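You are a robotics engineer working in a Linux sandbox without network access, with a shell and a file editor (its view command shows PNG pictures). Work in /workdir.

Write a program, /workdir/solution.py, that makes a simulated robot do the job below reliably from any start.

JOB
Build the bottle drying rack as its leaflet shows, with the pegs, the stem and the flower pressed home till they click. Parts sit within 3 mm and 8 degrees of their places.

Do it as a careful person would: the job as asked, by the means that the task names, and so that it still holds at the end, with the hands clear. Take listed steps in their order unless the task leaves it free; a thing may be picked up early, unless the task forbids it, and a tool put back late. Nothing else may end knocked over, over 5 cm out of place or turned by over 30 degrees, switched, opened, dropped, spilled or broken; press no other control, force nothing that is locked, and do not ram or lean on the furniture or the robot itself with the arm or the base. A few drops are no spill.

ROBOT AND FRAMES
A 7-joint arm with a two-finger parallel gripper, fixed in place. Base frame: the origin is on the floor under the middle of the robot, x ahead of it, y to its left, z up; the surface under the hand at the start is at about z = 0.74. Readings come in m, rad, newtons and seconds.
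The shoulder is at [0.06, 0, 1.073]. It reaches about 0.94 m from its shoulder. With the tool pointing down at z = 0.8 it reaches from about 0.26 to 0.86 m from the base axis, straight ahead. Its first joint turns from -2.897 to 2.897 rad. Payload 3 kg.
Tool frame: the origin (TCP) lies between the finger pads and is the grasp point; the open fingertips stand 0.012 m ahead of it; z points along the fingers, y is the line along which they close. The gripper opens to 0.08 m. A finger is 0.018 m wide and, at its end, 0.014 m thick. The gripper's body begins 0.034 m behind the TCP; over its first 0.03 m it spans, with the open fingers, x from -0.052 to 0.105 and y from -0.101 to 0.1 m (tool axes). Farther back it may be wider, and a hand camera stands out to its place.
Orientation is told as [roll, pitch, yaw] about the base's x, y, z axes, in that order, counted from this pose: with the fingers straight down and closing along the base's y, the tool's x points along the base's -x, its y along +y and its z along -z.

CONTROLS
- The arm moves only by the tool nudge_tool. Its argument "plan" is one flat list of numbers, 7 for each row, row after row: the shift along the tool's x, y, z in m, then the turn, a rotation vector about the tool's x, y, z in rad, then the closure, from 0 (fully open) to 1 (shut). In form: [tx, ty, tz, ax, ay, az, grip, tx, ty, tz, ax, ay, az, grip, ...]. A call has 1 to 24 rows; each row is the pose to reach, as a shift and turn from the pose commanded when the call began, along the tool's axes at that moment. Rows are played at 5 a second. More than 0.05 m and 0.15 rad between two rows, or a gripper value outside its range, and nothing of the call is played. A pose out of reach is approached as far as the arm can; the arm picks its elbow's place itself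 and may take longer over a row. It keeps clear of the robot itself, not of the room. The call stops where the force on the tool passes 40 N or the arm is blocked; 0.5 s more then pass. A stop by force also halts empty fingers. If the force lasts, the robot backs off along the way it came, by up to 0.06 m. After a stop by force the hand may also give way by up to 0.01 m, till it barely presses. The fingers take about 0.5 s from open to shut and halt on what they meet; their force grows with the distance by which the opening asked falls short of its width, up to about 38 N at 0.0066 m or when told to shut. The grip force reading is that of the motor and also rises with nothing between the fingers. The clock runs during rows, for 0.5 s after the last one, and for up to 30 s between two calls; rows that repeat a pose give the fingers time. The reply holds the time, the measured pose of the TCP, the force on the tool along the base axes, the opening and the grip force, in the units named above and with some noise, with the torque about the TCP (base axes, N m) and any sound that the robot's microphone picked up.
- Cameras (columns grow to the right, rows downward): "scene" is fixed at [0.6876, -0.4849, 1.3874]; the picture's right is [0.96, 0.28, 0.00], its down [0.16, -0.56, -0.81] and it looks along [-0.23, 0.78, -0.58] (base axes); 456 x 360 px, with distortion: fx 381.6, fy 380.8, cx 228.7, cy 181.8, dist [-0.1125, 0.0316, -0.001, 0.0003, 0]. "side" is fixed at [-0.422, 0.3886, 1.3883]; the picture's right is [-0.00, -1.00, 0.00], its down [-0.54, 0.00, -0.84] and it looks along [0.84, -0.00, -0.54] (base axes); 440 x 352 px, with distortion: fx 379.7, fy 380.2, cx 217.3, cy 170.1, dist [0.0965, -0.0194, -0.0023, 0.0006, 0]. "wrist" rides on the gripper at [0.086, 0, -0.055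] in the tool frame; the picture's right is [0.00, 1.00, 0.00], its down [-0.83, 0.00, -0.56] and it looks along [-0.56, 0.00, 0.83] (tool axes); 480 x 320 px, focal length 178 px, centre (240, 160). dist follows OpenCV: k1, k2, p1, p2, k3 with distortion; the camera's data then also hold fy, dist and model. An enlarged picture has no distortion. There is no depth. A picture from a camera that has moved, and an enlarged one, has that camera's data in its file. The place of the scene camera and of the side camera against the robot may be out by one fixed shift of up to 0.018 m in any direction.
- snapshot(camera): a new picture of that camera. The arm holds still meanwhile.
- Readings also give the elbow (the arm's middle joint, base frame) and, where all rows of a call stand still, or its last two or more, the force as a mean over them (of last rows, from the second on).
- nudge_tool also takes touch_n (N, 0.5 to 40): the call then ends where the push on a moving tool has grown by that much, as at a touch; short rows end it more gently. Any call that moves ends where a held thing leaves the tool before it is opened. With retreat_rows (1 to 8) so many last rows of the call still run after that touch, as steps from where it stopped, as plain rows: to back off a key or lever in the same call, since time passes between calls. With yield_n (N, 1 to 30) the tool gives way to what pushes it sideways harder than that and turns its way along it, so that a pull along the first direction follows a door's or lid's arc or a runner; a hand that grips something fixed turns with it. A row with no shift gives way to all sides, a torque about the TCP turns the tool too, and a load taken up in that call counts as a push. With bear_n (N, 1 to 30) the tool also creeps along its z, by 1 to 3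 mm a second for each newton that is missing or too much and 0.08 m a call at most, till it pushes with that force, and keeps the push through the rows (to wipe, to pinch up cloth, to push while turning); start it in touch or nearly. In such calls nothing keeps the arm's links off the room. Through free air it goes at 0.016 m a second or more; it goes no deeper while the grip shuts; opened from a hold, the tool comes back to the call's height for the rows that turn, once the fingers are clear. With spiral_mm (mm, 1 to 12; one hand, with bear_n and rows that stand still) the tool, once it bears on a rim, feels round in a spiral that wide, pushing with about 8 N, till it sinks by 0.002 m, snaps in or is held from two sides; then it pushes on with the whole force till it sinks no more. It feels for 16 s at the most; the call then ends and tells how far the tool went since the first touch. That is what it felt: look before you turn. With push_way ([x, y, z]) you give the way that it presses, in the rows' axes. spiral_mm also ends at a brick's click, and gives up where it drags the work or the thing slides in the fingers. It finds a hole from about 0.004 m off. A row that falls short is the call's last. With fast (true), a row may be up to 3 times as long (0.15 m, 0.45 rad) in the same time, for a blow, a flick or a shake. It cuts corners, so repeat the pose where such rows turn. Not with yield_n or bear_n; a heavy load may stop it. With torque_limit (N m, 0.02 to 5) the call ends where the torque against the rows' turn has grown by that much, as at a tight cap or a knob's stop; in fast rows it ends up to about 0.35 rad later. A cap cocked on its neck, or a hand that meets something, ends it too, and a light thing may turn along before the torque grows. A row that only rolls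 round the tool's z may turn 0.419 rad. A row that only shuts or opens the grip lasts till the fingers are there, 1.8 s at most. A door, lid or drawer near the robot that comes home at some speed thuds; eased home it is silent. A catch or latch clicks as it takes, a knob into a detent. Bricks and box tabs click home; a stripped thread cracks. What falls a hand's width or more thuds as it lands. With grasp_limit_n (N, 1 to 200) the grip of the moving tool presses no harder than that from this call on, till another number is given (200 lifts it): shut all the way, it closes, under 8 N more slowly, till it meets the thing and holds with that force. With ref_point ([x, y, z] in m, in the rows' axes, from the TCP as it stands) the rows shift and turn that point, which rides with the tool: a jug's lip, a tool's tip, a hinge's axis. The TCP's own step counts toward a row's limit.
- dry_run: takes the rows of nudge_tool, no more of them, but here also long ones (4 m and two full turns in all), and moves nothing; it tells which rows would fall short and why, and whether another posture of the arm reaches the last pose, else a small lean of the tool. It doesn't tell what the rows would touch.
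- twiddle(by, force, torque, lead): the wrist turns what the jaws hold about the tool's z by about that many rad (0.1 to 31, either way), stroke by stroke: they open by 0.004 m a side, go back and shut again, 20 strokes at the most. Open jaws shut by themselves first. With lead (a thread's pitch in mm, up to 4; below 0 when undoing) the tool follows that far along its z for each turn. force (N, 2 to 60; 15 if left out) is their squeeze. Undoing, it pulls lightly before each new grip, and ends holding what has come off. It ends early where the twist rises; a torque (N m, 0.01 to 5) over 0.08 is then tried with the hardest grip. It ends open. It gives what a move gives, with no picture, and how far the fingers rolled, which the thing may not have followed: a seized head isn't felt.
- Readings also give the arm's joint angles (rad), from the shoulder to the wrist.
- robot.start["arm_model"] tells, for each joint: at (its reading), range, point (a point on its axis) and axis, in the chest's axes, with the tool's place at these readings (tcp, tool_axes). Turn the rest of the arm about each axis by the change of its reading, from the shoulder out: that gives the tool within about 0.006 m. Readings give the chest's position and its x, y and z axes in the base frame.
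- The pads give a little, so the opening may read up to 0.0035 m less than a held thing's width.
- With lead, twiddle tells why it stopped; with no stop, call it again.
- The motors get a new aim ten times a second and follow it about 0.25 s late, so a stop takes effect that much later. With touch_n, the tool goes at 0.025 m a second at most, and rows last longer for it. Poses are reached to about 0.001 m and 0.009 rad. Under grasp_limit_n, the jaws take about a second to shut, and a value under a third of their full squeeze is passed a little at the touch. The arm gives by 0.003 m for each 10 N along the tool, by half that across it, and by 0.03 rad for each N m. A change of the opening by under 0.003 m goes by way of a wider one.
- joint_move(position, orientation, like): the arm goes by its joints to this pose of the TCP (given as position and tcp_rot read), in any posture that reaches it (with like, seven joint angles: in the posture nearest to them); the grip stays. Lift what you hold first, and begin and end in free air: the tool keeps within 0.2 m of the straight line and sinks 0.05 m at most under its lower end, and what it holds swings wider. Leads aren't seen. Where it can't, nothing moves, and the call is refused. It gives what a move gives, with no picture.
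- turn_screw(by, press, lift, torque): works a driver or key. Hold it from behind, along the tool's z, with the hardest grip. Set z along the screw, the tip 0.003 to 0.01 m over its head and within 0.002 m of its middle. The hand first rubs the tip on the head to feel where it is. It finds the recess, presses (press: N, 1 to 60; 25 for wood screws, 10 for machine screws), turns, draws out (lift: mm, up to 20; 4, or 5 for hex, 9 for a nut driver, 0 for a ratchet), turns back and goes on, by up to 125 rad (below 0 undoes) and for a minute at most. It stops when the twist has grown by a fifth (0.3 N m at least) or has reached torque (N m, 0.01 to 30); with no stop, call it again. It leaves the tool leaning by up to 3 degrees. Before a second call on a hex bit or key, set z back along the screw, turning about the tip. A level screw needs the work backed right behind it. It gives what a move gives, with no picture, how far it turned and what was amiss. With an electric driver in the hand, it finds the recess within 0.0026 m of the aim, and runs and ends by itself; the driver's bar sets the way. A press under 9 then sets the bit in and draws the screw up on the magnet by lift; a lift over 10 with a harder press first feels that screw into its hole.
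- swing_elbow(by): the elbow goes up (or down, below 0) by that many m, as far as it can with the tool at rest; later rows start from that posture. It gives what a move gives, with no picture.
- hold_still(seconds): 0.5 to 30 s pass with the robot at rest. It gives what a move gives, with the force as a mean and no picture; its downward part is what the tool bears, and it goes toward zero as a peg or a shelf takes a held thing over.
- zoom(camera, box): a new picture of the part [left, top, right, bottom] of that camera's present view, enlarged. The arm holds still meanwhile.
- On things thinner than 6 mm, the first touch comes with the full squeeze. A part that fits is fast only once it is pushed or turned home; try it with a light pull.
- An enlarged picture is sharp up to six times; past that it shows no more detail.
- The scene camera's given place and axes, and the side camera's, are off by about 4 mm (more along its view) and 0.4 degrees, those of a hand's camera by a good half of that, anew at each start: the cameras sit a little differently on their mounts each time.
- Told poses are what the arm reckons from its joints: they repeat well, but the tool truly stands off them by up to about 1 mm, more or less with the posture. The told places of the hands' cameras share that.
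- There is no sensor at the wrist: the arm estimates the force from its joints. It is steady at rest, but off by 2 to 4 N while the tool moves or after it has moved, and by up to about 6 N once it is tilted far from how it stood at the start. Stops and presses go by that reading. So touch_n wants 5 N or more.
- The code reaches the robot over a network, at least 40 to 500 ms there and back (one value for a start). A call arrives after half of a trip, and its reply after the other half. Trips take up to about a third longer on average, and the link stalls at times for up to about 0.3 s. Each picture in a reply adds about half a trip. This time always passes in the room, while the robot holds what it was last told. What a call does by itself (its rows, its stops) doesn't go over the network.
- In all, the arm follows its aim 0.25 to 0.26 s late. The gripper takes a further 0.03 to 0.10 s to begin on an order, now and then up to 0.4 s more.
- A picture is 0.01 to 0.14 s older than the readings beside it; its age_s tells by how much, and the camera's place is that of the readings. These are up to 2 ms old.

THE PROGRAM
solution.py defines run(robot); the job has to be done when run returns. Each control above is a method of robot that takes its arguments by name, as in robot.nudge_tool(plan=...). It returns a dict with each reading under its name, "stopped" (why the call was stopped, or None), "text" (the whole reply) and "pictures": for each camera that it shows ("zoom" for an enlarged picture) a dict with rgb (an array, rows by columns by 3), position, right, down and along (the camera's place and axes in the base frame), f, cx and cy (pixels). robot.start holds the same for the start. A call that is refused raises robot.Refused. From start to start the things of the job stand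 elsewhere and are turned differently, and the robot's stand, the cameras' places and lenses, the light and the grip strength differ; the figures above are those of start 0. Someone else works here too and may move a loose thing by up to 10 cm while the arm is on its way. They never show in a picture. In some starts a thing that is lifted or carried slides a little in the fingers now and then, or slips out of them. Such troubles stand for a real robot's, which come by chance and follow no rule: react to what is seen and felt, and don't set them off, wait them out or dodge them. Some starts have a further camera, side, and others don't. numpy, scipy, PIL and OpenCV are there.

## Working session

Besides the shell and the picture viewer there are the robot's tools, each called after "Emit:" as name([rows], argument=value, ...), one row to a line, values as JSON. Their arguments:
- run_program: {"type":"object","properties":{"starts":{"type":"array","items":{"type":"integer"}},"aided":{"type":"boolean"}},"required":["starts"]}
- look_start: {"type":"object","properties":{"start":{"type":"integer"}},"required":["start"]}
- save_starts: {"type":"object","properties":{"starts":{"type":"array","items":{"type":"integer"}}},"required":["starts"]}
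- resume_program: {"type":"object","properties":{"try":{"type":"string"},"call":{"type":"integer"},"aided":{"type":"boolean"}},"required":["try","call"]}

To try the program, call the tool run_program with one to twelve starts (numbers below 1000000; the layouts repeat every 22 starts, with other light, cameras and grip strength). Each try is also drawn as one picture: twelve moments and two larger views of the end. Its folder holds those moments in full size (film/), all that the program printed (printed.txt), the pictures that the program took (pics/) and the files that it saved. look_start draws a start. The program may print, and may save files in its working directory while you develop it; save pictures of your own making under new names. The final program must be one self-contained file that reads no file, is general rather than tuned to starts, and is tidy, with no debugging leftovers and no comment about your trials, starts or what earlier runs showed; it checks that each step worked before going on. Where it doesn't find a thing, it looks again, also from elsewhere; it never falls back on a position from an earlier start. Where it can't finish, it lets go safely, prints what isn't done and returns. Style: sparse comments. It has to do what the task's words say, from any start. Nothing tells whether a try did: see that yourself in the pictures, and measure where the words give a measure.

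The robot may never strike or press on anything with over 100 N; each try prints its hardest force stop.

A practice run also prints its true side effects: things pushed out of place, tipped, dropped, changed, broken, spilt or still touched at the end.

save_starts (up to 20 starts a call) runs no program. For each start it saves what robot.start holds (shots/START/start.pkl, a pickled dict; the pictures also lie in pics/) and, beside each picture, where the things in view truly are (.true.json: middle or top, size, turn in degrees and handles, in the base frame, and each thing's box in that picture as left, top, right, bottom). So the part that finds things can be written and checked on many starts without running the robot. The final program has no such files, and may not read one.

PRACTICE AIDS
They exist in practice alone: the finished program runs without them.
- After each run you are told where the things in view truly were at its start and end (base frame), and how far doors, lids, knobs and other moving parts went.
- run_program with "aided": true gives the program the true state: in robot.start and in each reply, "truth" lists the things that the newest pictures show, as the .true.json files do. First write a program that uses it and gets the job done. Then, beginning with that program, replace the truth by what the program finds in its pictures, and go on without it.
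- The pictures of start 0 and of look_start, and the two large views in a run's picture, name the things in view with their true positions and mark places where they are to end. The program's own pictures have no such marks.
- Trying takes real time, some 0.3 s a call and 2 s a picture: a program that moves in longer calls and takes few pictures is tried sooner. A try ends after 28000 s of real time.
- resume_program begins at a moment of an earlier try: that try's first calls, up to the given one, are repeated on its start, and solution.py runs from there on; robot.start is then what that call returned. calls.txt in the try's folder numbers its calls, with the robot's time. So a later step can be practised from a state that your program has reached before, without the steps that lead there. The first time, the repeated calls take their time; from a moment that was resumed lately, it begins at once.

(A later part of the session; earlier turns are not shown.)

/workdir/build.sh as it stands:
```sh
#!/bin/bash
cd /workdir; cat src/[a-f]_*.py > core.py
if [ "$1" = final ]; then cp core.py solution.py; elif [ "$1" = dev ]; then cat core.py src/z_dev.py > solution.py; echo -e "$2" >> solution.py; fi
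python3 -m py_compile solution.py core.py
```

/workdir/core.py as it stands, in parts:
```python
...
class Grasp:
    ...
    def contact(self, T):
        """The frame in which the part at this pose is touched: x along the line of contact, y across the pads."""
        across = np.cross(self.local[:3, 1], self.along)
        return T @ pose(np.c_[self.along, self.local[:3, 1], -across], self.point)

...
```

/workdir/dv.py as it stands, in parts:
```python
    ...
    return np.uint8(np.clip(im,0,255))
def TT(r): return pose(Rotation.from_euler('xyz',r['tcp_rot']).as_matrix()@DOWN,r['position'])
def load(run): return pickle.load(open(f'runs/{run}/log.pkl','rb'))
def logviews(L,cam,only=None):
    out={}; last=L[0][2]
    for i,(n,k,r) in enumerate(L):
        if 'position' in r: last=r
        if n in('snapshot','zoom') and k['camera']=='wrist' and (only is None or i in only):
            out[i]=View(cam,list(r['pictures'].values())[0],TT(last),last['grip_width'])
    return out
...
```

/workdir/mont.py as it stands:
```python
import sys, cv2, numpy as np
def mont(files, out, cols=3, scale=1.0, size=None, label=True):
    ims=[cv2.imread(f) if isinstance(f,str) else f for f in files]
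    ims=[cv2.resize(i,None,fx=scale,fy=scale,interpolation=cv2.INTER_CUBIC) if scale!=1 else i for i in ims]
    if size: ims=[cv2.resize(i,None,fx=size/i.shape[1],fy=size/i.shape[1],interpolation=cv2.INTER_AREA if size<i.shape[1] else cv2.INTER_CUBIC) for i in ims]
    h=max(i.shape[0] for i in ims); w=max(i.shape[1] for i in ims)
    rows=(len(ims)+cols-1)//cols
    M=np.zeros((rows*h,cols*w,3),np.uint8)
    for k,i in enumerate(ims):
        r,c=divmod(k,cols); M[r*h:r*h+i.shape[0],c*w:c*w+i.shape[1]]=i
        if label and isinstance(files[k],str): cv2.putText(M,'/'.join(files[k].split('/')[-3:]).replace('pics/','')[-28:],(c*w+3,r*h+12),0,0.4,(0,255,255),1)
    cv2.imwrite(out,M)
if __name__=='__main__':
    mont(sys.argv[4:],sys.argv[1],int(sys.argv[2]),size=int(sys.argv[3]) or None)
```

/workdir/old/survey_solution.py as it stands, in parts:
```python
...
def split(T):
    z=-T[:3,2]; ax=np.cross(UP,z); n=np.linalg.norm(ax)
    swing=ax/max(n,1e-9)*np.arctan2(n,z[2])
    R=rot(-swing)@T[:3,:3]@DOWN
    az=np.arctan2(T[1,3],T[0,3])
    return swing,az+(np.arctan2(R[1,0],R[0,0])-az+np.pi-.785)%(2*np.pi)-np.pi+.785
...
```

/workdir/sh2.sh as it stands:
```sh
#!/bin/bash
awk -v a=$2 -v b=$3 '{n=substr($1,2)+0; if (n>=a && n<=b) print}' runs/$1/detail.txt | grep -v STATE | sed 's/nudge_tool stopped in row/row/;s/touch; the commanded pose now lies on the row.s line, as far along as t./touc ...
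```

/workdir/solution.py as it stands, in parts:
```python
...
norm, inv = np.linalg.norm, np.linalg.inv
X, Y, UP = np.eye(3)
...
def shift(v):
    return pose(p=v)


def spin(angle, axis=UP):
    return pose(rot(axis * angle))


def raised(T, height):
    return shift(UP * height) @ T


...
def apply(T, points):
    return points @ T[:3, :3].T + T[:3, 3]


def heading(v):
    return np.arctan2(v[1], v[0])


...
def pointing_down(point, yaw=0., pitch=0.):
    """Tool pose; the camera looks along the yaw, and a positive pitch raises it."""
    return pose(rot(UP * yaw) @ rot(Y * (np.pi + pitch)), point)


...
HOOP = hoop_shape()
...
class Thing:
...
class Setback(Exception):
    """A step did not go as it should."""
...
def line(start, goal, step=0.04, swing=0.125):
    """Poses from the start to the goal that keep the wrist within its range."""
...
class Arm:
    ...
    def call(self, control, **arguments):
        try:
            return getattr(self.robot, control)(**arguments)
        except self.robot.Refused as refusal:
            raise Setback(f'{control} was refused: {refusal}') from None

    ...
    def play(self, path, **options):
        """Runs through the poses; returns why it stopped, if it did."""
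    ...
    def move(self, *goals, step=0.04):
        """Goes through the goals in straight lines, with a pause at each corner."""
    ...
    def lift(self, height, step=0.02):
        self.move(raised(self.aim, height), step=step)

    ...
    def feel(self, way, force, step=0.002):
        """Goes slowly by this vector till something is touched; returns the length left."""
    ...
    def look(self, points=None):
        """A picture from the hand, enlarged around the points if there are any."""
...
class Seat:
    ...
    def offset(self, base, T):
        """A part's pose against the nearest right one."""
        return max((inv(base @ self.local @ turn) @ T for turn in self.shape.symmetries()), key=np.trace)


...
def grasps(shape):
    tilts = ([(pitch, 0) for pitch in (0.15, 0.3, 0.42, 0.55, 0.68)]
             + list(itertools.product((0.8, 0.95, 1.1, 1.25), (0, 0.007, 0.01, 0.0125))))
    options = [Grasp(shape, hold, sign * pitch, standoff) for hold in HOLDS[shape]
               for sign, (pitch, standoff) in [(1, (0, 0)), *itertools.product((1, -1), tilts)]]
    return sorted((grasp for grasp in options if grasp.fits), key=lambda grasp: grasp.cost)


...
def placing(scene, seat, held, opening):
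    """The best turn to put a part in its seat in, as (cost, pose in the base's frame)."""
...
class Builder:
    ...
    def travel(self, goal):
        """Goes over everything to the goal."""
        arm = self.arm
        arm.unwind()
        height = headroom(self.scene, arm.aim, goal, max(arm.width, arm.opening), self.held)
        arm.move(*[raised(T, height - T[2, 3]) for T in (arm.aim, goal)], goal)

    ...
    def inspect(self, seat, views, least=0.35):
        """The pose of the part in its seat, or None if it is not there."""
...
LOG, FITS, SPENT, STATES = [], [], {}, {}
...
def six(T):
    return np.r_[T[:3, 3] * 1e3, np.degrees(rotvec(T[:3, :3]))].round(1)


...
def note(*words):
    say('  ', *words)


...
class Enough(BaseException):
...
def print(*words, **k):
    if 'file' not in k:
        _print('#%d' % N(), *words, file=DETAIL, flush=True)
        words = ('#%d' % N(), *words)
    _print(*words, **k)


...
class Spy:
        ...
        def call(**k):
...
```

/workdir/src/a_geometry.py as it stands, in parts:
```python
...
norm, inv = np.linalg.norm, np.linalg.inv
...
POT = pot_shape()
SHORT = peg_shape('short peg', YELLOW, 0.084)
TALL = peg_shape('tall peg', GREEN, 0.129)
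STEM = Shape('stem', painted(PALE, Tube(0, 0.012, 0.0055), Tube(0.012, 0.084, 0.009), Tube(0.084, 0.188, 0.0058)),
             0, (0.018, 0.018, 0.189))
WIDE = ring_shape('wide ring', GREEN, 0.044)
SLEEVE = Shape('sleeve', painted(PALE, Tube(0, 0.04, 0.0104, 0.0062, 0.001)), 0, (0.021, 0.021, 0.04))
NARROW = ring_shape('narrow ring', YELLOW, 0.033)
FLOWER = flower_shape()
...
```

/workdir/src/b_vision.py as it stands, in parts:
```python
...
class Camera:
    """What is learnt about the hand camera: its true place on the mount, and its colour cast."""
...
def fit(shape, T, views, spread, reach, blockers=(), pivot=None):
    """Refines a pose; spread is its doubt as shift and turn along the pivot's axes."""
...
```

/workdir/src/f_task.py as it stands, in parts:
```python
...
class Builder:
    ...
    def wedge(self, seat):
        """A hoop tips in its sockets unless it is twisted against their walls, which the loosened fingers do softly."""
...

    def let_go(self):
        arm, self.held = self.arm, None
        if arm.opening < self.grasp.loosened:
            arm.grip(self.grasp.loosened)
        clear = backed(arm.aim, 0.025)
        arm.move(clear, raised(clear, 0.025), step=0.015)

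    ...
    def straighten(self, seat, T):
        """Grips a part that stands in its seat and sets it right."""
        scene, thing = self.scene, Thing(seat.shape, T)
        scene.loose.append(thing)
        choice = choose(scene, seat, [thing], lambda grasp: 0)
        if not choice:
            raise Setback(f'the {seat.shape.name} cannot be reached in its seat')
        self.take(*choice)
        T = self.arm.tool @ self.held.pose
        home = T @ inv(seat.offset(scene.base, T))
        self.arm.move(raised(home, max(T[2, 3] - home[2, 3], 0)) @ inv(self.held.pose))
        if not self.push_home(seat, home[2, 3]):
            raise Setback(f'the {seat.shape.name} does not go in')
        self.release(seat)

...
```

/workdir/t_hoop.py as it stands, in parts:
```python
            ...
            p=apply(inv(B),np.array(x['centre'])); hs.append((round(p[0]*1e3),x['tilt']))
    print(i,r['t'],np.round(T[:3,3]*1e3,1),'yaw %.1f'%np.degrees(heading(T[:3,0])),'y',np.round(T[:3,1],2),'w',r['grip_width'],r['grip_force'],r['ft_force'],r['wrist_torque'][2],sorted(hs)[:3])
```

```bash
cd /workdir && grep STATE runs/020_start23/detail.txt | sed -n 9,14p; grep STATE runs/020_start28/detail.txt | sed -n 9,13p; cat > x_hoop.py <<'E'

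def hoops(b):
    r=b.arm.call('snapshot',camera='wrist') if False else LOG[-1][2]
    out=[]
    for x in r.get('truth',[]):
        if 'hoop' in x['name'] and abs(x['centre'][2]-.797)<.004:
            p=apply(inv(b.scene.base),np.array(x['centre'])); out.append((round(p[0]*1e3),x['tilt'],round(x['yaw']-np.degrees(heading(b.scene.base[:3,0]))+90)%180-90))
    return sorted(out)

def press_fix(b, seat, T, turn, goal=0., force=5):
    arm, home = b.arm, b.scene.base @ seat.local
    top = apply(T, UP*0.076)
    tool = pointing_down(top + UP*0.012, heading(home[:3,1]))
    arm.opening = 0
    arm.move(raised(tool, 0.02), raised(tool, 0.004))
    left = arm.feel(-UP*0.008, force, 0.001)
    print('  touch left %.4f'%left, arm.reading['ft_force'], hoops(b))
    to = shift(home[:3,0]*((home[:3,3]-top)@home[:3,0]+goal)) @ arm.aim
    arm.move(to, step=0.002)
    print('  dragged', arm.reading['ft_force'], hoops(b))
    if turn:
        arm.play(line(arm.aim, home @ spin(turn) @ inv(home) @ arm.aim, swing=0.04))
        print('  turned', arm.reading['ft_force'], arm.reading['wrist_torque'], hoops(b))
    arm.lift(0.005, 0.001)
    arm.lift(0.025)
    T = b.inspect(seat, [arm.look(apply(home, HOOP.skin))])
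    print('  left', hoops(b), six(seat.offset(b.scene.base, T)))
    return T

def HOOK(b, name, *a):
    seat=b.scene.seats[3]; home=b.scene.base@seat.local
    b.travel(pointing_down(home[:3,3]+UP*0.125, heading(home[:3,1])))
    T=b.inspect(seat,[b.arm.look(apply(home,HOOP.skin))]); print(hoops(b), six(seat.offset(b.scene.base, T)))
    for turn,goal in ((0.1,0),(0,-0.009),(0.1,0),(0,0.009),(0.06,0),(0,-0.009),(0.15,0)):
        print('turn',turn,'goal',goal)
        T=press_fix(b,seat,T,turn,goal)
    raise Enough('done')
E
./build.sh dev "RESUME=('020_start23',143)"; cat x_hoop.py >> solution.py; grep -n "^14[2-4] " runs/020_start23/calls.txt | cut -c1-100
```

```text
#118 STATE pick hoop
#126 STATE install hoop
#143 STATE pick pot
#151 STATE install pot
#161 STATE pick short peg
#169 STATE install short peg
#124 STATE pick hoop
#133 STATE install hoop
#152 STATE pick pot
#161 STATE install pot
#171 STATE pick short peg
142:142 259.2 s nudge_tool
143:143 259.6 s zoom
144:144 266.6 s nudge_tool
```

Emit:
resume_program(try="020_start23", call=143, aided=true)

```text
start 23: the program ran to its end; ended at 339 s after 48 calls; force stops 0; side effects: none; picture: runs/021_start23/film.png
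truly, at the start (base frame, m): drying rack base middle [0.547, -0.004, 0.756], turned -94.0 degrees; plate hoop middle [0.422, 0.431, 0.782], turned -92.0 degrees; plate hoop middle [0.42, 0.387, 0.782], turned -92.0 degrees; plate hoop middle [0.418, 0.342, 0.782], turned -92.0 degrees; plate hoop middle [0.416, 0.297, 0.782], turned -92.0 degrees; plate hoop middle [0.414, 0.252, 0.782], turned -92.0 degrees; wide branch ring middle [0.561, 0.429, 0.761], turned 132.0 degrees; narrow branch ring middle [0.591, 0.234, 0.761], turned -90.0 degrees; spacer sleeve middle [0.738, 0.349, 0.76], turned 16.0 degrees; spoon pot middle [0.598, -0.438, 0.784], turned -104.0 degrees; short bottle peg middle [0.418, -0.255, 0.788], turned -90.0 degrees; short bottle peg middle [0.418, -0.415, 0.788], turned -90.0 degrees; short bottle peg middle [0.518, -0.335, 0.788], turned -90.0 degrees; tall bottle peg middle [0.418, -0.335, 0.811], turned -90.0 degrees; tall bottle peg middle [0.518, -0.255, 0.811], turned -90.0 degrees; tall bottle peg middle [0.518, -0.415, 0.811], turned -90.0 degrees
truly, at the end (base frame, m): drying rack base middle [0.547, -0.004, 0.756], turned -94.0 degrees; plate hoop middle [0.507, 0.133, 0.797], turned -93.0 degrees; plate hoop middle [0.505, 0.099, 0.797], turned -94.0 degrees; plate hoop middle [0.504, 0.074, 0.797], turned -92.0 degrees; plate hoop middle [0.502, 0.044, 0.797], turned -93.0 degrees; plate hoop middle [0.5, 0.014, 0.797], turned -92.0 degrees; wide branch ring middle [0.561, 0.429, 0.761], turned 132.0 degrees; narrow branch ring middle [0.591, 0.234, 0.761], turned -90.0 degrees; spacer sleeve middle [0.738, 0.349, 0.76], turned 16.0 degrees; spoon pot middle [0.598, -0.438, 0.784], turned -104.0 degrees; short bottle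 peg middle [0.418, -0.255, 0.788], turned -90.0 degrees; short bottle peg middle [0.418, -0.415, 0.788], turned -90.0 degrees; short bottle peg middle [0.518, -0.335, 0.788], turned -90.0 degrees; tall bottle peg middle [0.418, -0.335, 0.811], turned -90.0 degrees; tall bottle peg middle [0.518, -0.255, 0.811], turned -90.0 degrees; tall bottle peg middle [0.518, -0.415, 0.811], turned -90.0 degrees
turn 0 goal -0.009
#154   touch left 0.0020 [-0.5, 1.5, 1.4] [(-137, 0, 1), (-104, 8, 0), (-78, 0, 2), (-48, 0, 1), (-18, 0, 2)]
#155   dragged [-0.4, 1.1, 1.8] [(-137, 0, 1), (-103, 8, 0), (-78, 0, 2), (-48, 0, 1), (-18, 0, 2)]
#158   left [(-137, 0, 1), (-103, 8, 0), (-78, 0, 2), (-48, 0, 1), (-18, 0, 2)] [-1.8 -0.5 -1.5 -0.8  8.6 -0. ]
#158 turn 0.1 goal 0
#160   touch left 0.0054 [-1.2, 0.5, 4.3] [(-137, 0, 1), (-103, 8, 0), (-78, 0, 2), (-48, 0, 1), (-18, 0, 2)]
#161   dragged [-0.1, 0.4, 4.3] [(-137, 0, 1), (-107, 2, 0), (-78, 0, 2), (-48, 0, 1), (-18, 0, 2)]
#162   turned [0.3, 0.0, 5.2] [-0.12, 0.05, -0.03] [(-137, 0, 1), (-106, 3, 0), (-78, 0, 2), (-48, 0, 1), (-18, 0, 2)]
#165   left [(-137, 0, 1), (-103, 8, 0), (-78, 0, 2), (-48, 0, 1), (-18, 0, 2)] [-2.6 -1.4  0.8 -2.2  8.8  1.9]
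#165 turn 0 goal 0.009
#167   touch left 0.0031 [0.4, -0.6, 2.5] [(-137, 0, 1), (-103, 8, 0), (-78, 0, 2), (-48, 0, 1), (-18, 0, 2)]
#168   dragged [0.8, -0.5, 2.3] [(-137, 0, 1), (-103, 8, 0), (-78, 0, 2), (-48, 0, 1), (-18, 0, 2)]
#171   left [(-137, 0, 1), (-103, 8, 0), (-78, 0, 2), (-48, 0, 1), (-18, 0, 2)] [-2.  -0.7  1.8 -1.   8.4  1.5]
#171 turn 0.06 goal 0
#173   touch left 0.0021 [0.1, -0.7, 3.3] [(-137, 0, 1), (-103, 8, 0), (-78, 0, 2), (-48, 0, 1), (-18, 0, 2)]
#174   dragged [-1.1, -1.9, 4.6] [(-137, 0, 1), (-106, 4, 0), (-78, 0, 2), (-48, 0, 1), (-18, 0, 2)]
#175   turned [0.8, -0.7, 6.3] [0.02, 0.11, 0.07] [(-137, 0, 1), (-106, 4, 0), (-78, 0, 2), (-48, 0, 1), (-18, 0, 2)]
#178   left [(-137, 0, 1), (-103, 8, 0), (-78, 0, 2), (-48, 0, 1), (-18, 0, 2)] [-1.2  0.6 -0.6  1.2  7.9 -0.1]
#178 turn 0 goal -0.009
#180   touch left 0.0044 [0.4, -0.7, 2.1] [(-137, 0, 1), (-103, 8, 0), (-78, 0, 2), (-48, 0, 1), (-18, 0, 2)]
#181   dragged [0.2, -1.0, 2.6] [(-137, 0, 1), (-103, 8, 0), (-78, 0, 2), (-48, 0, 1), (-18, 0, 2)]
#184   left [(-137, 0, 1), (-103, 8, 0), (-78, 0, 2), (-48, 0, 1), (-18, 0, 2)] [-1.8 -0.7 -1.4 -0.8  8.6 -0. ]
#184 turn 0.15 goal 0
#186   touch left 0.0054 [-1.1, 0.1, 1.8] [(-137, 0, 1), (-103, 8, 0), (-78, 0, 2), (-48, 0, 1), (-18, 0, 2)]
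#187   dragged [0.0, -0.8, 4.5] [(-137, 0, 1), (-108, 0, 0), (-78, 0, 2), (-48, 0, 1), (-18, 0, 2)]
#188   turned [0.5, 0.0, 4.2] [-0.1, 0.0, 0.02] [(-137, 0, 1), (-107, 2, 1), (-78, 0, 2), (-48, 0, 1), (-18, 0, 2)]
#191   left [(-137, 0, 1), (-103, 8, 0), (-78, 0, 2), (-48, 0, 1), (-18, 0, 2)] [-1.2  0.1  0.4  0.9  7.9 -0.1]
#191 ENOUGH done
#191 calls 49 real 126 s sim 338.2 {'nudge_tool': 116, 'zoom': 9}
```

```bash
cd /workdir && python3 - <<'E'
import re
p='src/f_task.py'; s=open(p).read()
s=s.replace('''    def let_go(self):
''','''    def stand_up(self, seat, T):
        """A leaning hoop leaves no room for a finger at its top, so the fingers slide onto it from its outer leg."""
        arm, home = self.arm, self.scene.base @ seat.local
        self.grasp = grasps(HOOP)[0]
        cost, local = placing(self.scene, seat, inv(self.grasp.local), self.grasp.loosened)
        if cost == np.inf:
            raise Setback('the hoop cannot be reached in its seat')
        top = self.scene.base @ local @ self.grasp.local
        off = apply(inv(home) @ T, UP * 0.052)[0]
        aside = off - np.clip(off, -0.0027, 0.0027)
        before, beside, around = (shift(home[:3, :3] @ [x, y, -0.013]) @ top
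                                  for x, y in ((aside, -0.051), (aside, -0.041), (0, -0.038)))
        arm.opening = 0.014
        self.travel(before)
        arm.move(beside, around, top, step=0.004)
        self.wedge(seat)
        self.let_go()

    def let_go(self):
''')
s=s.replace('''        scene, thing = self.scene, Thing(seat.shape, T)
        scene.loose.append(thing)
''','''        scene, thing = self.scene, Thing(seat.shape, T)
        if seat.shape is HOOP and seat.offset(scene.base, T)[2, 3] < 0.003:
            return self.stand_up(seat, T)
        scene.loose.append(thing)
''')
open(p,'w').write(s)
s=open('x_hoop.py').read()
s=s[:s.index('def HOOK')]+'''
def HOOK(b, name, *a):
    for j,goal in ((3,None),(3,-0.011),(2,0.011),(1,-0.011),(3,0.011),(2,-0.011)):
        seat=b.scene.seats[j]; home=b.scene.base@seat.local
        b.travel(pointing_down(home[:3,3]+UP*0.125, heading(home[:3,1])))
        T=b.inspect(seat,[b.arm.look(apply(home,HOOP.skin))])
        if goal: T=press_fix(b,seat,T,0,goal,8)
        print('hoop',j,hoops(b), six(seat.offset(b.scene.base, T)))
        seat.filled=False
        b.straighten(seat,T)
        seat.filled=True
        print('  after',hoops(b))
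    raise Enough('done')
'''
s=s.replace("    print('  touch left","    note('  touch left").replace("    print('  dragged","    note('  dragged").replace("    print('  left","    note('  left")
open('x_hoop.py','w').write(s)
E
./build.sh dev "RESUME=('020_start23',143)"; cat x_hoop.py >> solution.py
```

```text
(no output)
```

Emit:
resume_program(try="020_start23", call=143, aided=true)

```text
start 23: the program ran to its end; ended at 409 s after 84 calls; force stops 0; side effects: none; picture: runs/022_start23/film.png
truly, at the start (base frame, m): drying rack base middle [0.547, -0.004, 0.756], turned -94.0 degrees; plate hoop middle [0.422, 0.431, 0.782], turned -92.0 degrees; plate hoop middle [0.42, 0.387, 0.782], turned -92.0 degrees; plate hoop middle [0.418, 0.342, 0.782], turned -92.0 degrees; plate hoop middle [0.416, 0.297, 0.782], turned -92.0 degrees; plate hoop middle [0.414, 0.252, 0.782], turned -92.0 degrees; wide branch ring middle [0.561, 0.429, 0.761], turned 132.0 degrees; narrow branch ring middle [0.591, 0.234, 0.761], turned -90.0 degrees; spacer sleeve middle [0.738, 0.349, 0.76], turned 16.0 degrees; spoon pot middle [0.598, -0.438, 0.784], turned -104.0 degrees; short bottle peg middle [0.418, -0.255, 0.788], turned -90.0 degrees; short bottle peg middle [0.418, -0.415, 0.788], turned -90.0 degrees; short bottle peg middle [0.518, -0.335, 0.788], turned -90.0 degrees; tall bottle peg middle [0.418, -0.335, 0.811], turned -90.0 degrees; tall bottle peg middle [0.518, -0.255, 0.811], turned -90.0 degrees; tall bottle peg middle [0.518, -0.415, 0.811], turned -90.0 degrees
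truly, at the end (base frame, m): drying rack base middle [0.547, -0.004, 0.756], turned -94.0 degrees; plate hoop middle [0.507, 0.133, 0.797], turned -93.0 degrees; plate hoop middle [0.506, 0.103, 0.797], turned -93.0 degrees; plate hoop middle [0.504, 0.073, 0.797], turned -93.0 degrees; plate hoop middle [0.502, 0.043, 0.797], turned -93.0 degrees; plate hoop middle [0.5, 0.014, 0.797], turned -92.0 degrees; wide branch ring middle [0.561, 0.429, 0.761], turned 132.0 degrees; narrow branch ring middle [0.591, 0.234, 0.761], turned -90.0 degrees; spacer sleeve middle [0.738, 0.349, 0.76], turned 16.0 degrees; spoon pot middle [0.598, -0.438, 0.784], turned -104.0 degrees; short bottle peg middle [0.418, -0.255, 0.788], turned -90.0 degrees; short bottle peg middle [0.418, -0.415, 0.788], turned -90.0 degrees; short bottle peg middle [0.518, -0.335, 0.788], turned -90.0 degrees; tall bottle peg middle [0.418, -0.335, 0.811], turned -90.0 degrees; tall bottle peg middle [0.518, -0.255, 0.811], turned -90.0 degrees; tall bottle peg middle [0.518, -0.415, 0.811], turned -90.0 degrees
#145 hoop 3 [(-137, 0, 1), (-103, 8, 0), (-78, 0, 2), (-48, 0, 1), (-18, 0, 2)] [-1.4  0.2 -0.7  0.7  7.9 -0.1]
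#152   after [(-137, 0, 1), (-107, 1, 1), (-78, 0, 2), (-48, 0, 1), (-18, 0, 2)]
#160 hoop 3 [(-137, 0, 1), (-112, 8, 0), (-78, 0, 2), (-48, 0, 1), (-18, 0, 2)] [ 1.  -0.5 -0.1  0.4 -7.7  0.2]
#167   after [(-137, 0, 1), (-107, 1, 1), (-77, 0, 1), (-48, 0, 1), (-18, 0, 2)]
#175 hoop 2 [(-137, 0, 1), (-107, 1, 1), (-73, 8, 0), (-48, 0, 1), (-18, 0, 2)] [-1.1 -0.3 -0.6  0.5  8.1 -0.2]
#182   after [(-137, 0, 1), (-107, 1, 1), (-77, 1, 1), (-48, 1, 1), (-18, 0, 2)]
#190 hoop 1 [(-137, 0, 1), (-107, 1, 1), (-77, 1, 1), (-52, 8, 0), (-18, 0, 2)] [ 1.  -0.1 -1.1  0.1 -7.9  0.2]
#197   after [(-137, 0, 1), (-107, 2, 1), (-77, 1, 1), (-47, 1, 1), (-18, 0, 2)]
#205 hoop 3 [(-137, 0, 1), (-103, 8, 0), (-77, 1, 1), (-47, 1, 1), (-18, 0, 2)] [-2.1 -1.6  0.6 -1.6  8.7  1. ]
#212   after [(-137, 0, 1), (-107, 1, 1), (-77, 1, 1), (-47, 1, 1), (-18, 0, 2)]
#220 hoop 2 [(-137, 0, 1), (-107, 1, 1), (-82, 8, 0), (-47, 1, 1), (-18, 0, 2)] [ 1.   0.1 -0.8  0.5 -7.8  0.2]
#227   after [(-137, 0, 1), (-107, 1, 1), (-77, 1, 1), (-47, 1, 1), (-18, 0, 2)]
#227 ENOUGH done
#227 calls 85 real 227 s sim 409.3 {'nudge_tool': 205, 'zoom': 20}
```

```bash
cd /workdir && cat > t_tw.py <<'E'
import sys; sys.path.insert(0,'/workdir')
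from dv import *
for run in sys.argv[1:]:
    L=load(run); B=None; out=[]
    for i,(n,k,r) in enumerate(L):
        for x in r.get('truth',[]):
            if 'base' in x['name']: B=shift(np.r_[x['centre'][:2],.74])@spin(np.radians(x['yaw']))
        if n!='nudge_tool': continue
        p=np.reshape(k['plan'],(-1,7))
        if abs(p[-1,6]-(1-.01/.08))<1e-3 and abs(p[-1,5])>.1:
            def hp(r):
                c=[x for x in r.get('truth',[]) if 'hoop' in x['name'] and norm(np.array(x['centre'][:2])-L[i][2]['position'][:2])<.012]
                return (c[0]['tilt'],round(c[0]['yaw']-np.degrees(heading(B[:3,0]))+90)%180-90) if c else None
            out.append('%.1f/%.1f %s%s'%(r['grip_width']*1e3,r['grip_force'],hp(r),hp(L[i+1][2])))
    print(run,' '.join(out).replace(', ',','))
E
python3 t_tw.py 022_start23 020_start2{2,3,5,6,7,8} 020_start3{0,1}
```

```text
022_start23 10.3/1.4 (1,1)(1,1) 10.3/1.1 (1,1)(1,1) 10.3/1.4 (1,1)(1,1) 10.3/1.8 (1,1)(1,1) 10.3/4.2 (1,1)(1,1) 10.3/1.6 (1,1)(1,1)
020_start22 10.2/2.0 (0,1)(1,1) 10.2/1.5 (0,1)(1,1) 10.5/2.6 (0,1)(0,1) 10.2/1.6 (1,1)(1,1) 10.5/2.4 (0,1)(0,1)
020_start23 9.9/1.7 (0,2)(0,2) 10.3/3.1 (0,2)(0,1) 10.3/2.9 (0,2)(0,2) 10.3/4.6 (0,2)(0,2) 10.3/3.8 (0,2)(4,1) 10.3/2.9 (0,2)(0,1) 9.9/0.0 NoneNone 9.9/0.0 NoneNone 9.9/0.1 NoneNone 9.9/0.0 NoneNone 9.9/0.1 NoneNone 9.9/0.1 NoneNone 9.9/0.1 NoneNone 9.9/0.1 NoneNone 9.9/0.0 NoneNone 9.9/0.0 NoneNone 9.9/0.1 NoneNone
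020_start25 10.2/2.7 (0,1)(1,1) 10.1/2.2 (0,1)(0,1) 10.2/2.5 (0,1)(0,1) 10.2/2.1 (0,1)(0,1) 10.2/2.4 (0,1)(0,1)
020_start26 10.5/2.8 (0,1)(1,1) 10.5/2.6 (0,1)(0,1) 10.2/2.2 (0,1)(1,1) 10.5/2.5 (0,1)(1,1) 10.2/1.9 (0,1)(0,1)
020_start27 10.5/1.4 (0,1)(0,1) 10.5/1.3 (0,1)(0,1) 10.5/0.9 (0,1)(0,1) 10.5/2.1 (0,1)(1,1) 10.5/1.4 (0,1)(0,1)
020_start28 10.2/2.4 (0,1)(0,1) 10.2/2.2 (0,1)(1,1) 10.2/1.9 (0,1)(0,1) 10.2/3.8 (1,1)(2,1) 10.2/2.1 (0,1)(5,0) 23.0/0.1 (0,1)(0,1)
020_start30 10.4/3.1 (0,1)(0,1) 10.4/3.2 (0,1)(0,1) 10.4/3.2 (0,1)(1,1) 10.4/3.3 (0,1)(0,1) 10.4/2.9 (0,1)(0,1)
020_start31 10.3/3.4 (0,1)(0,1) 10.1/4.1 (0,1)(0,1) 10.3/3.7 (0,1)(0,1) 10.1/4.1 (0,1)(0,1) 10.3/3.3 (0,1)(0,1)
```

```bash
cd /workdir && for s in 22 26 25 27; do echo "== $s"; a=$(grep "STATE pick flower" runs/020_start$s/detail.txt | head -1 | sed 's/#\([0-9]*\).*/\1/'); ./sh2.sh 020_start$s $a $((a+32)) 100 | grep -v "base q\|t=\|hoop\|pot" | sed 's/reach //;s/d(tool) //;s/ mm rot//;s/ deg//' | head -24; done
```

```text
== 22
#348 fit158 narrow ring q 0.80 0.003 [-1. 0.2 0.4] [-0.3 0.2 -0. ] z 0.9109
#348 inspected narrow ring 0.8 [ 0.7 0.2 -0.7 0.2 0.2 -0.1]
#348 flower at [0.2327 0.616 0.7445] lean 4 wrist -0.09 tilt 0.07 stretch 0.570 room [1. 0.0468] gra
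#351 fit159 flower q 0.72 0.003 [-0.6 0.4 1.1] [-0.3 -0.4 -0.3] z 0.7433
#353 fit160 flower q 0.72 0.003 [-1. 0.1 -0.5] [-0.8 -2.6 -0.1] z 0.7438
#353 fit161 flower q 0.73 0.003 [ 0. 0. -0.] [-0.1 -0.2 -0.1] z 0.7438
#359 fit163 flower q 0.33 0.003 [ 0. 0.8 -0.2] [-0.2 0.2 0. ] z 0.9896
#359 fit164 flower q 0.68 0.007 [-3. 2.6 1.6] [-1. 0.2 -0. ] z 0.9878
#359 fit165 flower q 0.71 0.003 [-0.1 0.2 -0. ] [ 0.2 -0. -0. ] z 0.9878
#361 fit166 stem q 0.58 0.002 [ 0.2 0.2 -0. ] [-0. 0. -0.] z 0.7617
#361 fit167 flower q 0.72 0.003 [ 0.3 -0.1 -0.4] [-0.1 -0.3 0. ] z 0.9721
#363 entered 0.0083 of 0.01 False [-0.2, 0.4, 1.7]
#366 fit168 stem q 0.56 0.002 [ 0.2 0.2 -0. ] [-0. 0. -0.] z 0.7617
#366 fit169 flower q 0.73 0.003 [-0.1 0.1 0.5] [ 0.1 -0. -0. ] z 0.9719
#368 entered 0.0075 of 0.01 False [-1.6, -0.2, 1.1]
#371 fit170 stem q 0.55 0.002 [-0. -0.3 -0. ] [-0. 0. -0.] z 0.7618
#371 fit171 flower q 0.73 0.003 [-0.1 -0.2 -0.5] [ 0. -0.3 -0. ] z 0.9727
#373 entered 0.0095 of 0.01 False [-2.2, -0.3, 0.3]
#376 fit172 stem q 0.61 0.002 [ 0.1 0.2 -0. ] [-0. 0. -0.] z 0.7618
#376 fit173 flower q 0.72 0.003 [ 0.3 0.1 -0.2] [-0. -0.1 -0. ] z 0.9722
#378 entered 0.0072 of 0.01 False [-1.2, -0.4, 0.4]
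== 26
#340 fit136 narrow ring q 0.78 0.003 [-0.9 0.2 -0.1] [-0. -0. -0.3] z 0.910
#340 inspected narrow ring 0.78 [-0.2 0.9 0.1 0. 0. 0.3]
#340 flower at [ 0.3462 -0.0524 0.7411] lean 4 wrist -0.63 tilt 0.08 stretch 0.241 room [0.0419 0.01
#342 fit137 flower q 0.77 0.003 [-0.8 0.3 2.3] [ 0. 2.4 -0.5] z 0.7388
#344 fit138 flower q 0.72 0.003 [ 0.5 0.3 -0.6] [-0.5 1.5 -0.3] z 0.7394
#344 fit139 flower q 0.75 0.003 [ 0.5 0. -0.3] [-0.1 0.7 -0.1] z 0.7398
#351 fit141 flower q 0.70 0.003 [ 1. -0.9 1. ] [ 0.2 -0.6 0.1] z 0.9873
#353 fit142 stem q 0.34 0.002 [-0.6 -0.2 -0.1] [ 0. -0. 0.] z 0.7605
#353 fit143 flower q 0.70 0.003 [-0.1 0.4 -0.3] [-0.1 -0.2 -0. ] z 0.9707
#355 entered 0.0102 of 0.01 False [-0.8, 0.5, 0.4]
#358 fit144 stem q 0.37 0.002 [ 0.4 -0. 0.1] [-0. 0. -0.] z 0.7605
#358 fit145 flower q 0.70 0.003 [ 0.4 -0. 0. ] [-0. 0. -0.] z 0.9706
#360 entered 0.0101 of 0.01 False [-2.7, -0.8, -0.4]
#363 fit146 stem q 0.33 0.002 [-0.2 0.1 -0. ] [ 0. -0. 0.] z 0.7605
#363 fit147 flower q 0.69 0.003 [-0.1 0.3 -0.1] [-0.1 -0.1 -0. ] z 0.9710
#365 entered 0.0115 of 0.01 False [0.9, -0.3, 0.3]
#368 fit148 stem q 0.39 0.002 [ 0.3 -0. 0. ] [0. 0. 0.] z 0.7605
#368 fit149 flower q 0.70 0.003 [ 0. -0.5 0.1] [-0. 0. -0.] z 0.9706
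#370 entered 0.0098 of 0.01 False [-0.6, -0.1, -0.7]
== 25
#335 fit136 narrow ring q 0.78 0.003 [-0.4 0.3 -0.2] [-0.1 -0.2 -0. ] z 0.9
#335 inspected narrow ring 0.78 [-0.3 0.4 0.2 0.2 0.1 0. ]
#335 flower at [0.0594 0.7698 0.7401] lean 2 wrist 0.03 tilt 0.11 stretch 0.677 room [1. 0.0423] gra
#338 fit137 flower q 0.74 0.003 [-0.7 -0.5 0.7] [-0.5 -0.8 -0.1] z 0.7395
#340 fit138 flower q 0.72 0.003 [-1. 0. 0.1] [ 0.2 -1.4 -0. ] z 0.7395
#340 fit139 flower q 0.72 0.003 [ 0.5 -0. -0.4] [-0.1 0.1 -0.1] z 0.7398
#347 fit141 flower q 0.63 0.003 [-0.6 -0.9 0.2] [ 0.9 -0.1 -0.1] z 0.9879
#349 fit142 stem q 0.60 0.002 [-0.6 0.2 -0.1] [ 0. -0. -0.] z 0.7608
#349 fit143 flower q 0.65 0.003 [-0.7 0.3 0.1] [ 0.9 -0.8 -0.1] z 0.9702
#351 entered 0.0082 of 0.01 False [-0.9, -0.2, 2.1]
#354 fit144 stem q 0.62 0.002 [-0.2 -0.2 -0.1] [-0. -0. 0.] z 0.7609
#354 fit145 flower q 0.65 0.003 [-0.4 -0.3 0. ] [ 0.6 -0.2 -0. ] z 0.9708
#356 entered -0.0007 of 0.01 True [-2.2, -1.1, 3.3]
#366 built
#366 calls 367 real 1141 s sim 579.9 {'nudge_tool': 955, 'snapshot': 67, 'zoom': 73}
== 27
#344 fit146 narrow ring q 0.75 0.003 [-0. -0. 0.3] [-0.2 -0.3 -0.2] z 0.910
#344 inspected narrow ring 0.75 [ 0. 0. -0.3 0.3 0.2 0.2]
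#344 flower at [-0.0142 0.6352 0.7412] lean 2 wrist -0.51 tilt 0.04 stretch 0.566 room [1. 0.0433] g
#346 fit147 flower q 0.73 0.003 [-0.4 0.7 1.3] [-0.7 -0. 0.5] z 0.7399
#348 fit148 flower q 0.74 0.003 [-0.5 0.2 0.2] [-0.8 -1.6 -0.1] z 0.7396
#348 fit149 flower q 0.74 0.003 [-0.4 0. 0.3] [-0.1 -0.3 -0.1] z 0.7393
#354 fit151 flower q 0.65 0.003 [-0.6 1.1 0. ] [0.2 1.2 0. ] z 0.9884
#356 fit152 stem q 0.58 0.002 [-0.1 -0.4 -0.1] [ 0. 0. -0.] z 0.7612
#356 fit153 flower q 0.71 0.003 [-1. 0.7 0.2] [-0.3 -0.7 -0.1] z 0.9706
#358 entered -0.001 of 0.01 True [-0.1, -1.2, 2.6]
#367 built
#367 calls 368 real 1120 s sim 576.6 {'nudge_tool': 950, 'snapshot': 59, 'zoom': 68}
```

```bash
cd /workdir && cat > t_slide.py <<'E'
import sys; sys.path.insert(0,'/workdir')
from dv import *
for run in sys.argv[1:]:
    L=load(run); prev=None; out=[]
    for i,(n,k,r) in enumerate(L):
        if n!='nudge_tool': continue
        T=TT(r)
        if r['grip_force']<15: prev=None; continue
        c=[(norm(apply(inv(T),np.array(x['centre']))[:2]),x) for x in r.get('truth',[]) if 'base' not in x['name'] and norm(np.array(x['centre'])-T[:3,3])<.075]
        if not c: prev=None; continue
        d,x=min(c,key=lambda a:a[0]); p=apply(inv(T),np.array(x['centre']))
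        if prev is not None and prev[0]==x['name'] and norm(p-prev[1])>.003 and 'touch_n' not in k and prev[3]<.03:
            out.append('#%d %s d%s tilt%s>%s w%.1f'%(i,x['name'].split()[0],np.round((p-prev[1])*1e3).astype(int),prev[2],x.get('tilt'),r['grip_width']*1e3))
        prev=(x['name'],p,x.get('tilt'),d)
    print(run,'; '.join(out[:10]))
E
python3 t_slide.py 020_start2{2,3,5,6,7,8} 020_start3{0,1} 017_start4 017_start7 | cut -c1-700
```

```text
020_start22 #362 narrow d[  0   0 -19] tilt0>0 w39.4; #364 narrow d[0 0 8] tilt0>0 w39.4; #365 narrow d[-1  0 17] tilt0>0 w39.4; #367 narrow d[  1   0 -18] tilt0>0 w39.4; #369 narrow d[0 0 8] tilt0>0 w39.4; #370 narrow d[-1  0 17] tilt0>0 w39.4; #372 narrow d[ -1   0 -19] tilt0>0 w39.4; #374 narrow d[-1 -1  8] tilt0>0 w39.4; #375 narrow d[ 1  0 15] tilt0>0 w39.4; #377 narrow d[  1  -1 -19] tilt0>0 w39.4
020_start23 #127 plate d[ 0 -3 -2] tilt3>4 w6.5
020_start25 #350 narrow d[ -2   0 -17] tilt0>0 w39.0; #352 narrow d[1 0 8] tilt0>0 w39.0; #353 narrow d[ 2 -1 15] tilt0>0 w39.0; #355 narrow d[ -3   0 -18] tilt0>0 w39.0
020_start26 #354 narrow d[  4   0 -18] tilt0>0 w39.1; #356 narrow d[-1  0  8] tilt0>0 w39.1; #357 narrow d[-2  0 14] tilt0>0 w39.1; #359 narrow d[  3   0 -18] tilt0>0 w39.1; #361 narrow d[-1  0  8] tilt0>0 w39.1; #362 narrow d[-2  1 15] tilt0>0 w39.1; #364 narrow d[  1   0 -19] tilt0>0 w39.1; #366 narrow d[-1  0  8] tilt0>0 w39.1; #367 narrow d[-1  0 13] tilt0>0 w39.1; #369 narrow d[  3  -1 -18] tilt0>0 w39.1
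020_start27 #357 narrow d[ -2   1 -18] tilt0>0 w39.7
020_start28 #369 narrow d[ -1   0 -18] tilt0>0 w39.0
020_start30 #354 narrow d[ -4   2 -18] tilt0>0 w38.9
020_start31 #350 narrow d[  0   0 -17] tilt0>0 w38.9
017_start4 
017_start7 
```

```bash
cd /workdir && a=$(grep "STATE install stem" runs/020_start23/detail.txt | head -1 | sed 's/#\([0-9]*\).*/\1/'); echo $a; ./sh2.sh 020_start23 $a $((a+22)) 130 | grep -v "base q" | sed 's/reach //;s/d(tool) //;s/ mm rot//;s/ deg//' | head -24; grep "STATE" runs/020_start23/detail.txt | tail -6;  grep "STATE install flower" runs/020_start2[26]/detail.txt; cat replay.py | head -30
```

```text
276
#278 fit109 stem q 0.48 0.003 [ 0.1 -0.1 -0.1] [-0.1 1. 0. ] z 0.8128
#278 fit110 stem q 0.61 0.007 [-1.3 -0. 1.9] [-0.1 2.5 0.4] z 0.8109
#278 fit111 stem q 0.61 0.003 [-0.2 -0.1 0.1] [-0. 0.1 0. ] z 0.8108
#280 fit113 stem q 0.57 0.003 [0. 0.2 0.2] [ 0. 1.3 -0. ] z 0.7909
#280 fit114 stem q 0.60 0.007 [-0.2 0.2 1.7] [ 0. 1.2 -0.1] z 0.7894
#280 fit115 stem q 0.60 0.003 [-0. 0. 0.2] [ 0. -0. -0.] z 0.7893
#280 fit116 stem q 0.70 0.014 [4.7 0. 7.4] [-0. -1. -0.3] z 0.7835
#280 fit117 stem q 0.70 0.003 [0.1 0. 0.5] [ 0. -0.1 0. ] z 0.7830
#282 t=512.2 row 4: touch | heard None [0.6092, 0.0986, 0.9667] [0.8, 0.4, 1.6] 0.0106
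#282 entered 0.0222 of 0.012 False [0.8, 0.4, 1.6]
#285 fit119 stem q 0.70 0.003 [ 0.4 -0.4 0.4] [ 0.1 1. -0. ] z 0.7842
#287 t=518.9 row 5: touch | heard snap [0.6071, 0.0978, 0.9553] [-3.0, -1.1, 2.0] 0.0106
#287 entered 0.0103 of 0.012 True [-3.0, -1.1, 2.0]
#288 t=520.4 nudge_tool | heard pop [0.6074, 0.0985, 0.9635] [-0.4, 0.0, 2.1] 0.0106
#290 fit121 stem q 0.70 0.003 [0.2 0.1 0.4] [ 0.2 0.8 -0. ] z 0.7847
#292 t=525.5 row 6: touch | heard snap [0.6048, 0.0973, 0.9554] [-3.2, -0.6, 1.3] 0.0106
#292 entered 0.0099 of 0.012 True [-3.2, -0.6, 1.3]
#293 t=527.0 nudge_tool | heard pop [0.6064, 0.0981, 0.9638] [1.1, -0.6, 1.9] 0.0106
#295 fit123 stem q 0.70 0.003 [-0.4 -0.4 0.1] [-0.1 0.4 0. ] z 0.7850
#297 t=532.2 row 7: touch | heard snap [0.6088, 0.0983, 0.9552] [-3.4, 0.3, 4.6] 0.0106
#297 entered 0.0096 of 0.012 True [-3.4, 0.3, 4.6]
#298 t=533.7 nudge_tool | heard pop [0.61, 0.0991, 0.9632] [-0.7, -0.1, 0.9] 0.0106
#372 STATE install narrow ring
#383 STATE pick flower
#391 STATE install flower
#392 STATE regroup flower
#421 STATE pick flower
#430 STATE install flower
runs/020_start22/detail.txt:#357 STATE install flower
runs/020_start26/detail.txt:#348 STATE install flower
runs/020_start26/detail.txt:#389 STATE install flower
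from dv import *
class Fake:
    class Refused(Exception): pass
    def __init__(s,L,stop): s.L,s.i,s.start,s.stop=L,0,L[0][2],stop
    def __getattr__(s,name):
        def call(**k):
            s.i+=1
            if s.i>=s.stop: raise KeyboardInterrupt
            assert s.L[s.i][0]==name,(s.i,name)
            return s.L[s.i][2]
        return call
def replay(run,stop):
    b=Builder(Fake(load(run),stop))
    try: b.build()
    except KeyboardInterrupt: pass
    return b
```

```bash
cd /workdir && cat > t_ax.py <<'E'
import sys; sys.path.insert(0,'/workdir')
from dv import *
SH={s.name:s for s in (HOOP,POT,SHORT,TALL,STEM,WIDE,SLEEVE,NARROW,FLOWER)}
def cases(run,names):
    L=load(run); S=pickle.load(open(f'runs/{run}/states.pkl','rb')); seen=set()
    for n,(what,st) in sorted(S.items()):
        if what!='install' or st['held'][0] not in names or st['held'][0] in seen: continue
        seen.add(st['held'][0])
        cam=Camera(dict(f=1,rgb=np.zeros((2,2,3)))); cam.f,cam.size,cam.mount,cam.grey=st['cam']
        idx=[i for i in range(n,min(n+8,len(L))) if L[i][0] in('snapshot','zoom')][:2]
        V=logviews(L,cam,idx); name,H,local,_=st['held']; shape=SH[name]
        g=min(grasps(shape),key=lambda g:norm(g.local-local))
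        yield n,shape,H,g,[V[i] for i in idx],st
if __name__=='__main__':
  for run in sys.argv[2:]:
    for n,shape,H,g,views,st in cases(run,sys.argv[1].split(',')):
        for v in views:
            row=[]
            for s in np.arange(-.012,.029,.004):
                T0=raised(v.tool@H,-s)
                T,q=fit(shape,T0,[v],np.array([0.001,0.0007,0.001,0.04,0.04,0.005]),0.004,(),g.contact(v.tool@H))
                row.append('%.2f@%.0f'%(q,(apply(v.tool@H,g.point)-apply(T,g.point))[2]*1e3))
            print(run[-2:],n,shape.name[:6],' '.join(row))
E
python3 t_ax.py "stem,tall peg,short peg" 020_start23 020_start22 020_start25
```

```text
23 169 short  0.30@-12 0.35@-8 0.73@-3 0.81@-0 0.79@4 0.55@8 0.30@12 0.25@16 0.28@20 0.28@24 0.27@28
23 169 short  0.16@-12 0.33@-8 0.51@-4 0.77@0 0.68@3 0.46@7 0.40@12 0.35@16 0.48@20 0.48@24 0.51@28
23 222 tall p 0.45@-12 0.73@-8 0.77@-4 0.80@0 0.79@4 0.77@8 0.77@12 0.42@16 0.36@20 0.35@24 0.51@28
23 222 tall p 0.55@-12 0.57@-8 0.72@-4 0.76@0 0.72@3 0.71@7 0.67@12 0.60@16 0.60@20 0.60@24 0.65@28
23 276 stem 0.41@-12 0.43@-8 0.45@-4 0.50@-0 0.62@5 0.65@8 0.71@13 0.71@16 0.72@19 0.66@24 0.62@28
23 276 stem 0.42@-12 0.48@-7 0.48@-4 0.48@-0 0.49@4 0.64@8 0.71@13 0.72@15 0.65@20 0.64@24 0.59@28
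22 169 short  0.25@-12 0.60@-8 0.72@-3 0.76@-1 0.50@4 0.28@8 0.22@12 0.22@16 0.26@20 0.26@24 0.24@28
22 169 short  0.32@-12 0.48@-8 0.67@-4 0.71@-1 0.31@4 0.33@8 0.34@12 0.36@16 0.45@20 0.47@24 0.45@28
22 226 tall p 0.65@-12 0.72@-8 0.73@-4 0.79@0 0.79@4 0.76@8 0.76@12 0.42@16 0.40@20 0.39@24 0.36@28
22 226 tall p 0.44@-12 0.63@-8 0.66@-4 0.71@-0 0.71@4 0.68@8 0.49@12 0.55@16 0.57@20 0.58@24 0.58@28
22 282 stem 0.50@-12 0.50@-8 0.52@-4 0.52@-0 0.53@4 0.47@8 0.45@12 0.37@16 0.43@20 0.45@24 0.44@28
22 282 stem 0.51@-12 0.52@-8 0.57@-4 0.55@-1 0.51@4 0.44@7 0.46@12 0.43@16 0.42@20 0.43@24 0.42@28
25 165 short  0.28@-12 0.34@-8 0.70@-3 0.78@0 0.78@4 0.42@8 0.32@12 0.24@16 0.31@20 0.30@24 0.30@28
25 165 short  0.27@-12 0.38@-8 0.69@-3 0.78@0 0.73@3 0.46@8 0.43@12 0.41@16 0.44@20 0.50@24 0.49@28
25 216 tall p 0.66@-12 0.74@-8 0.72@-4 0.78@-0 0.76@4 0.78@8 0.75@12 0.37@16 0.35@20 0.34@24 0.49@28
25 216 tall p 0.60@-12 0.62@-8 0.74@-4 0.78@-0 0.77@3 0.72@8 0.69@12 0.60@16 0.61@20 0.60@24 0.65@28
25 270 stem 0.61@-12 0.65@-8 0.72@-4 0.70@-0 0.67@3 0.64@8 0.56@12 0.55@16 0.45@20 0.46@24 0.45@28
25 270 stem 0.64@-12 0.64@-8 0.72@-4 0.75@-0 0.74@2 0.55@8 0.57@12 0.57@16 0.56@20 0.55@24 0.53@28
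```

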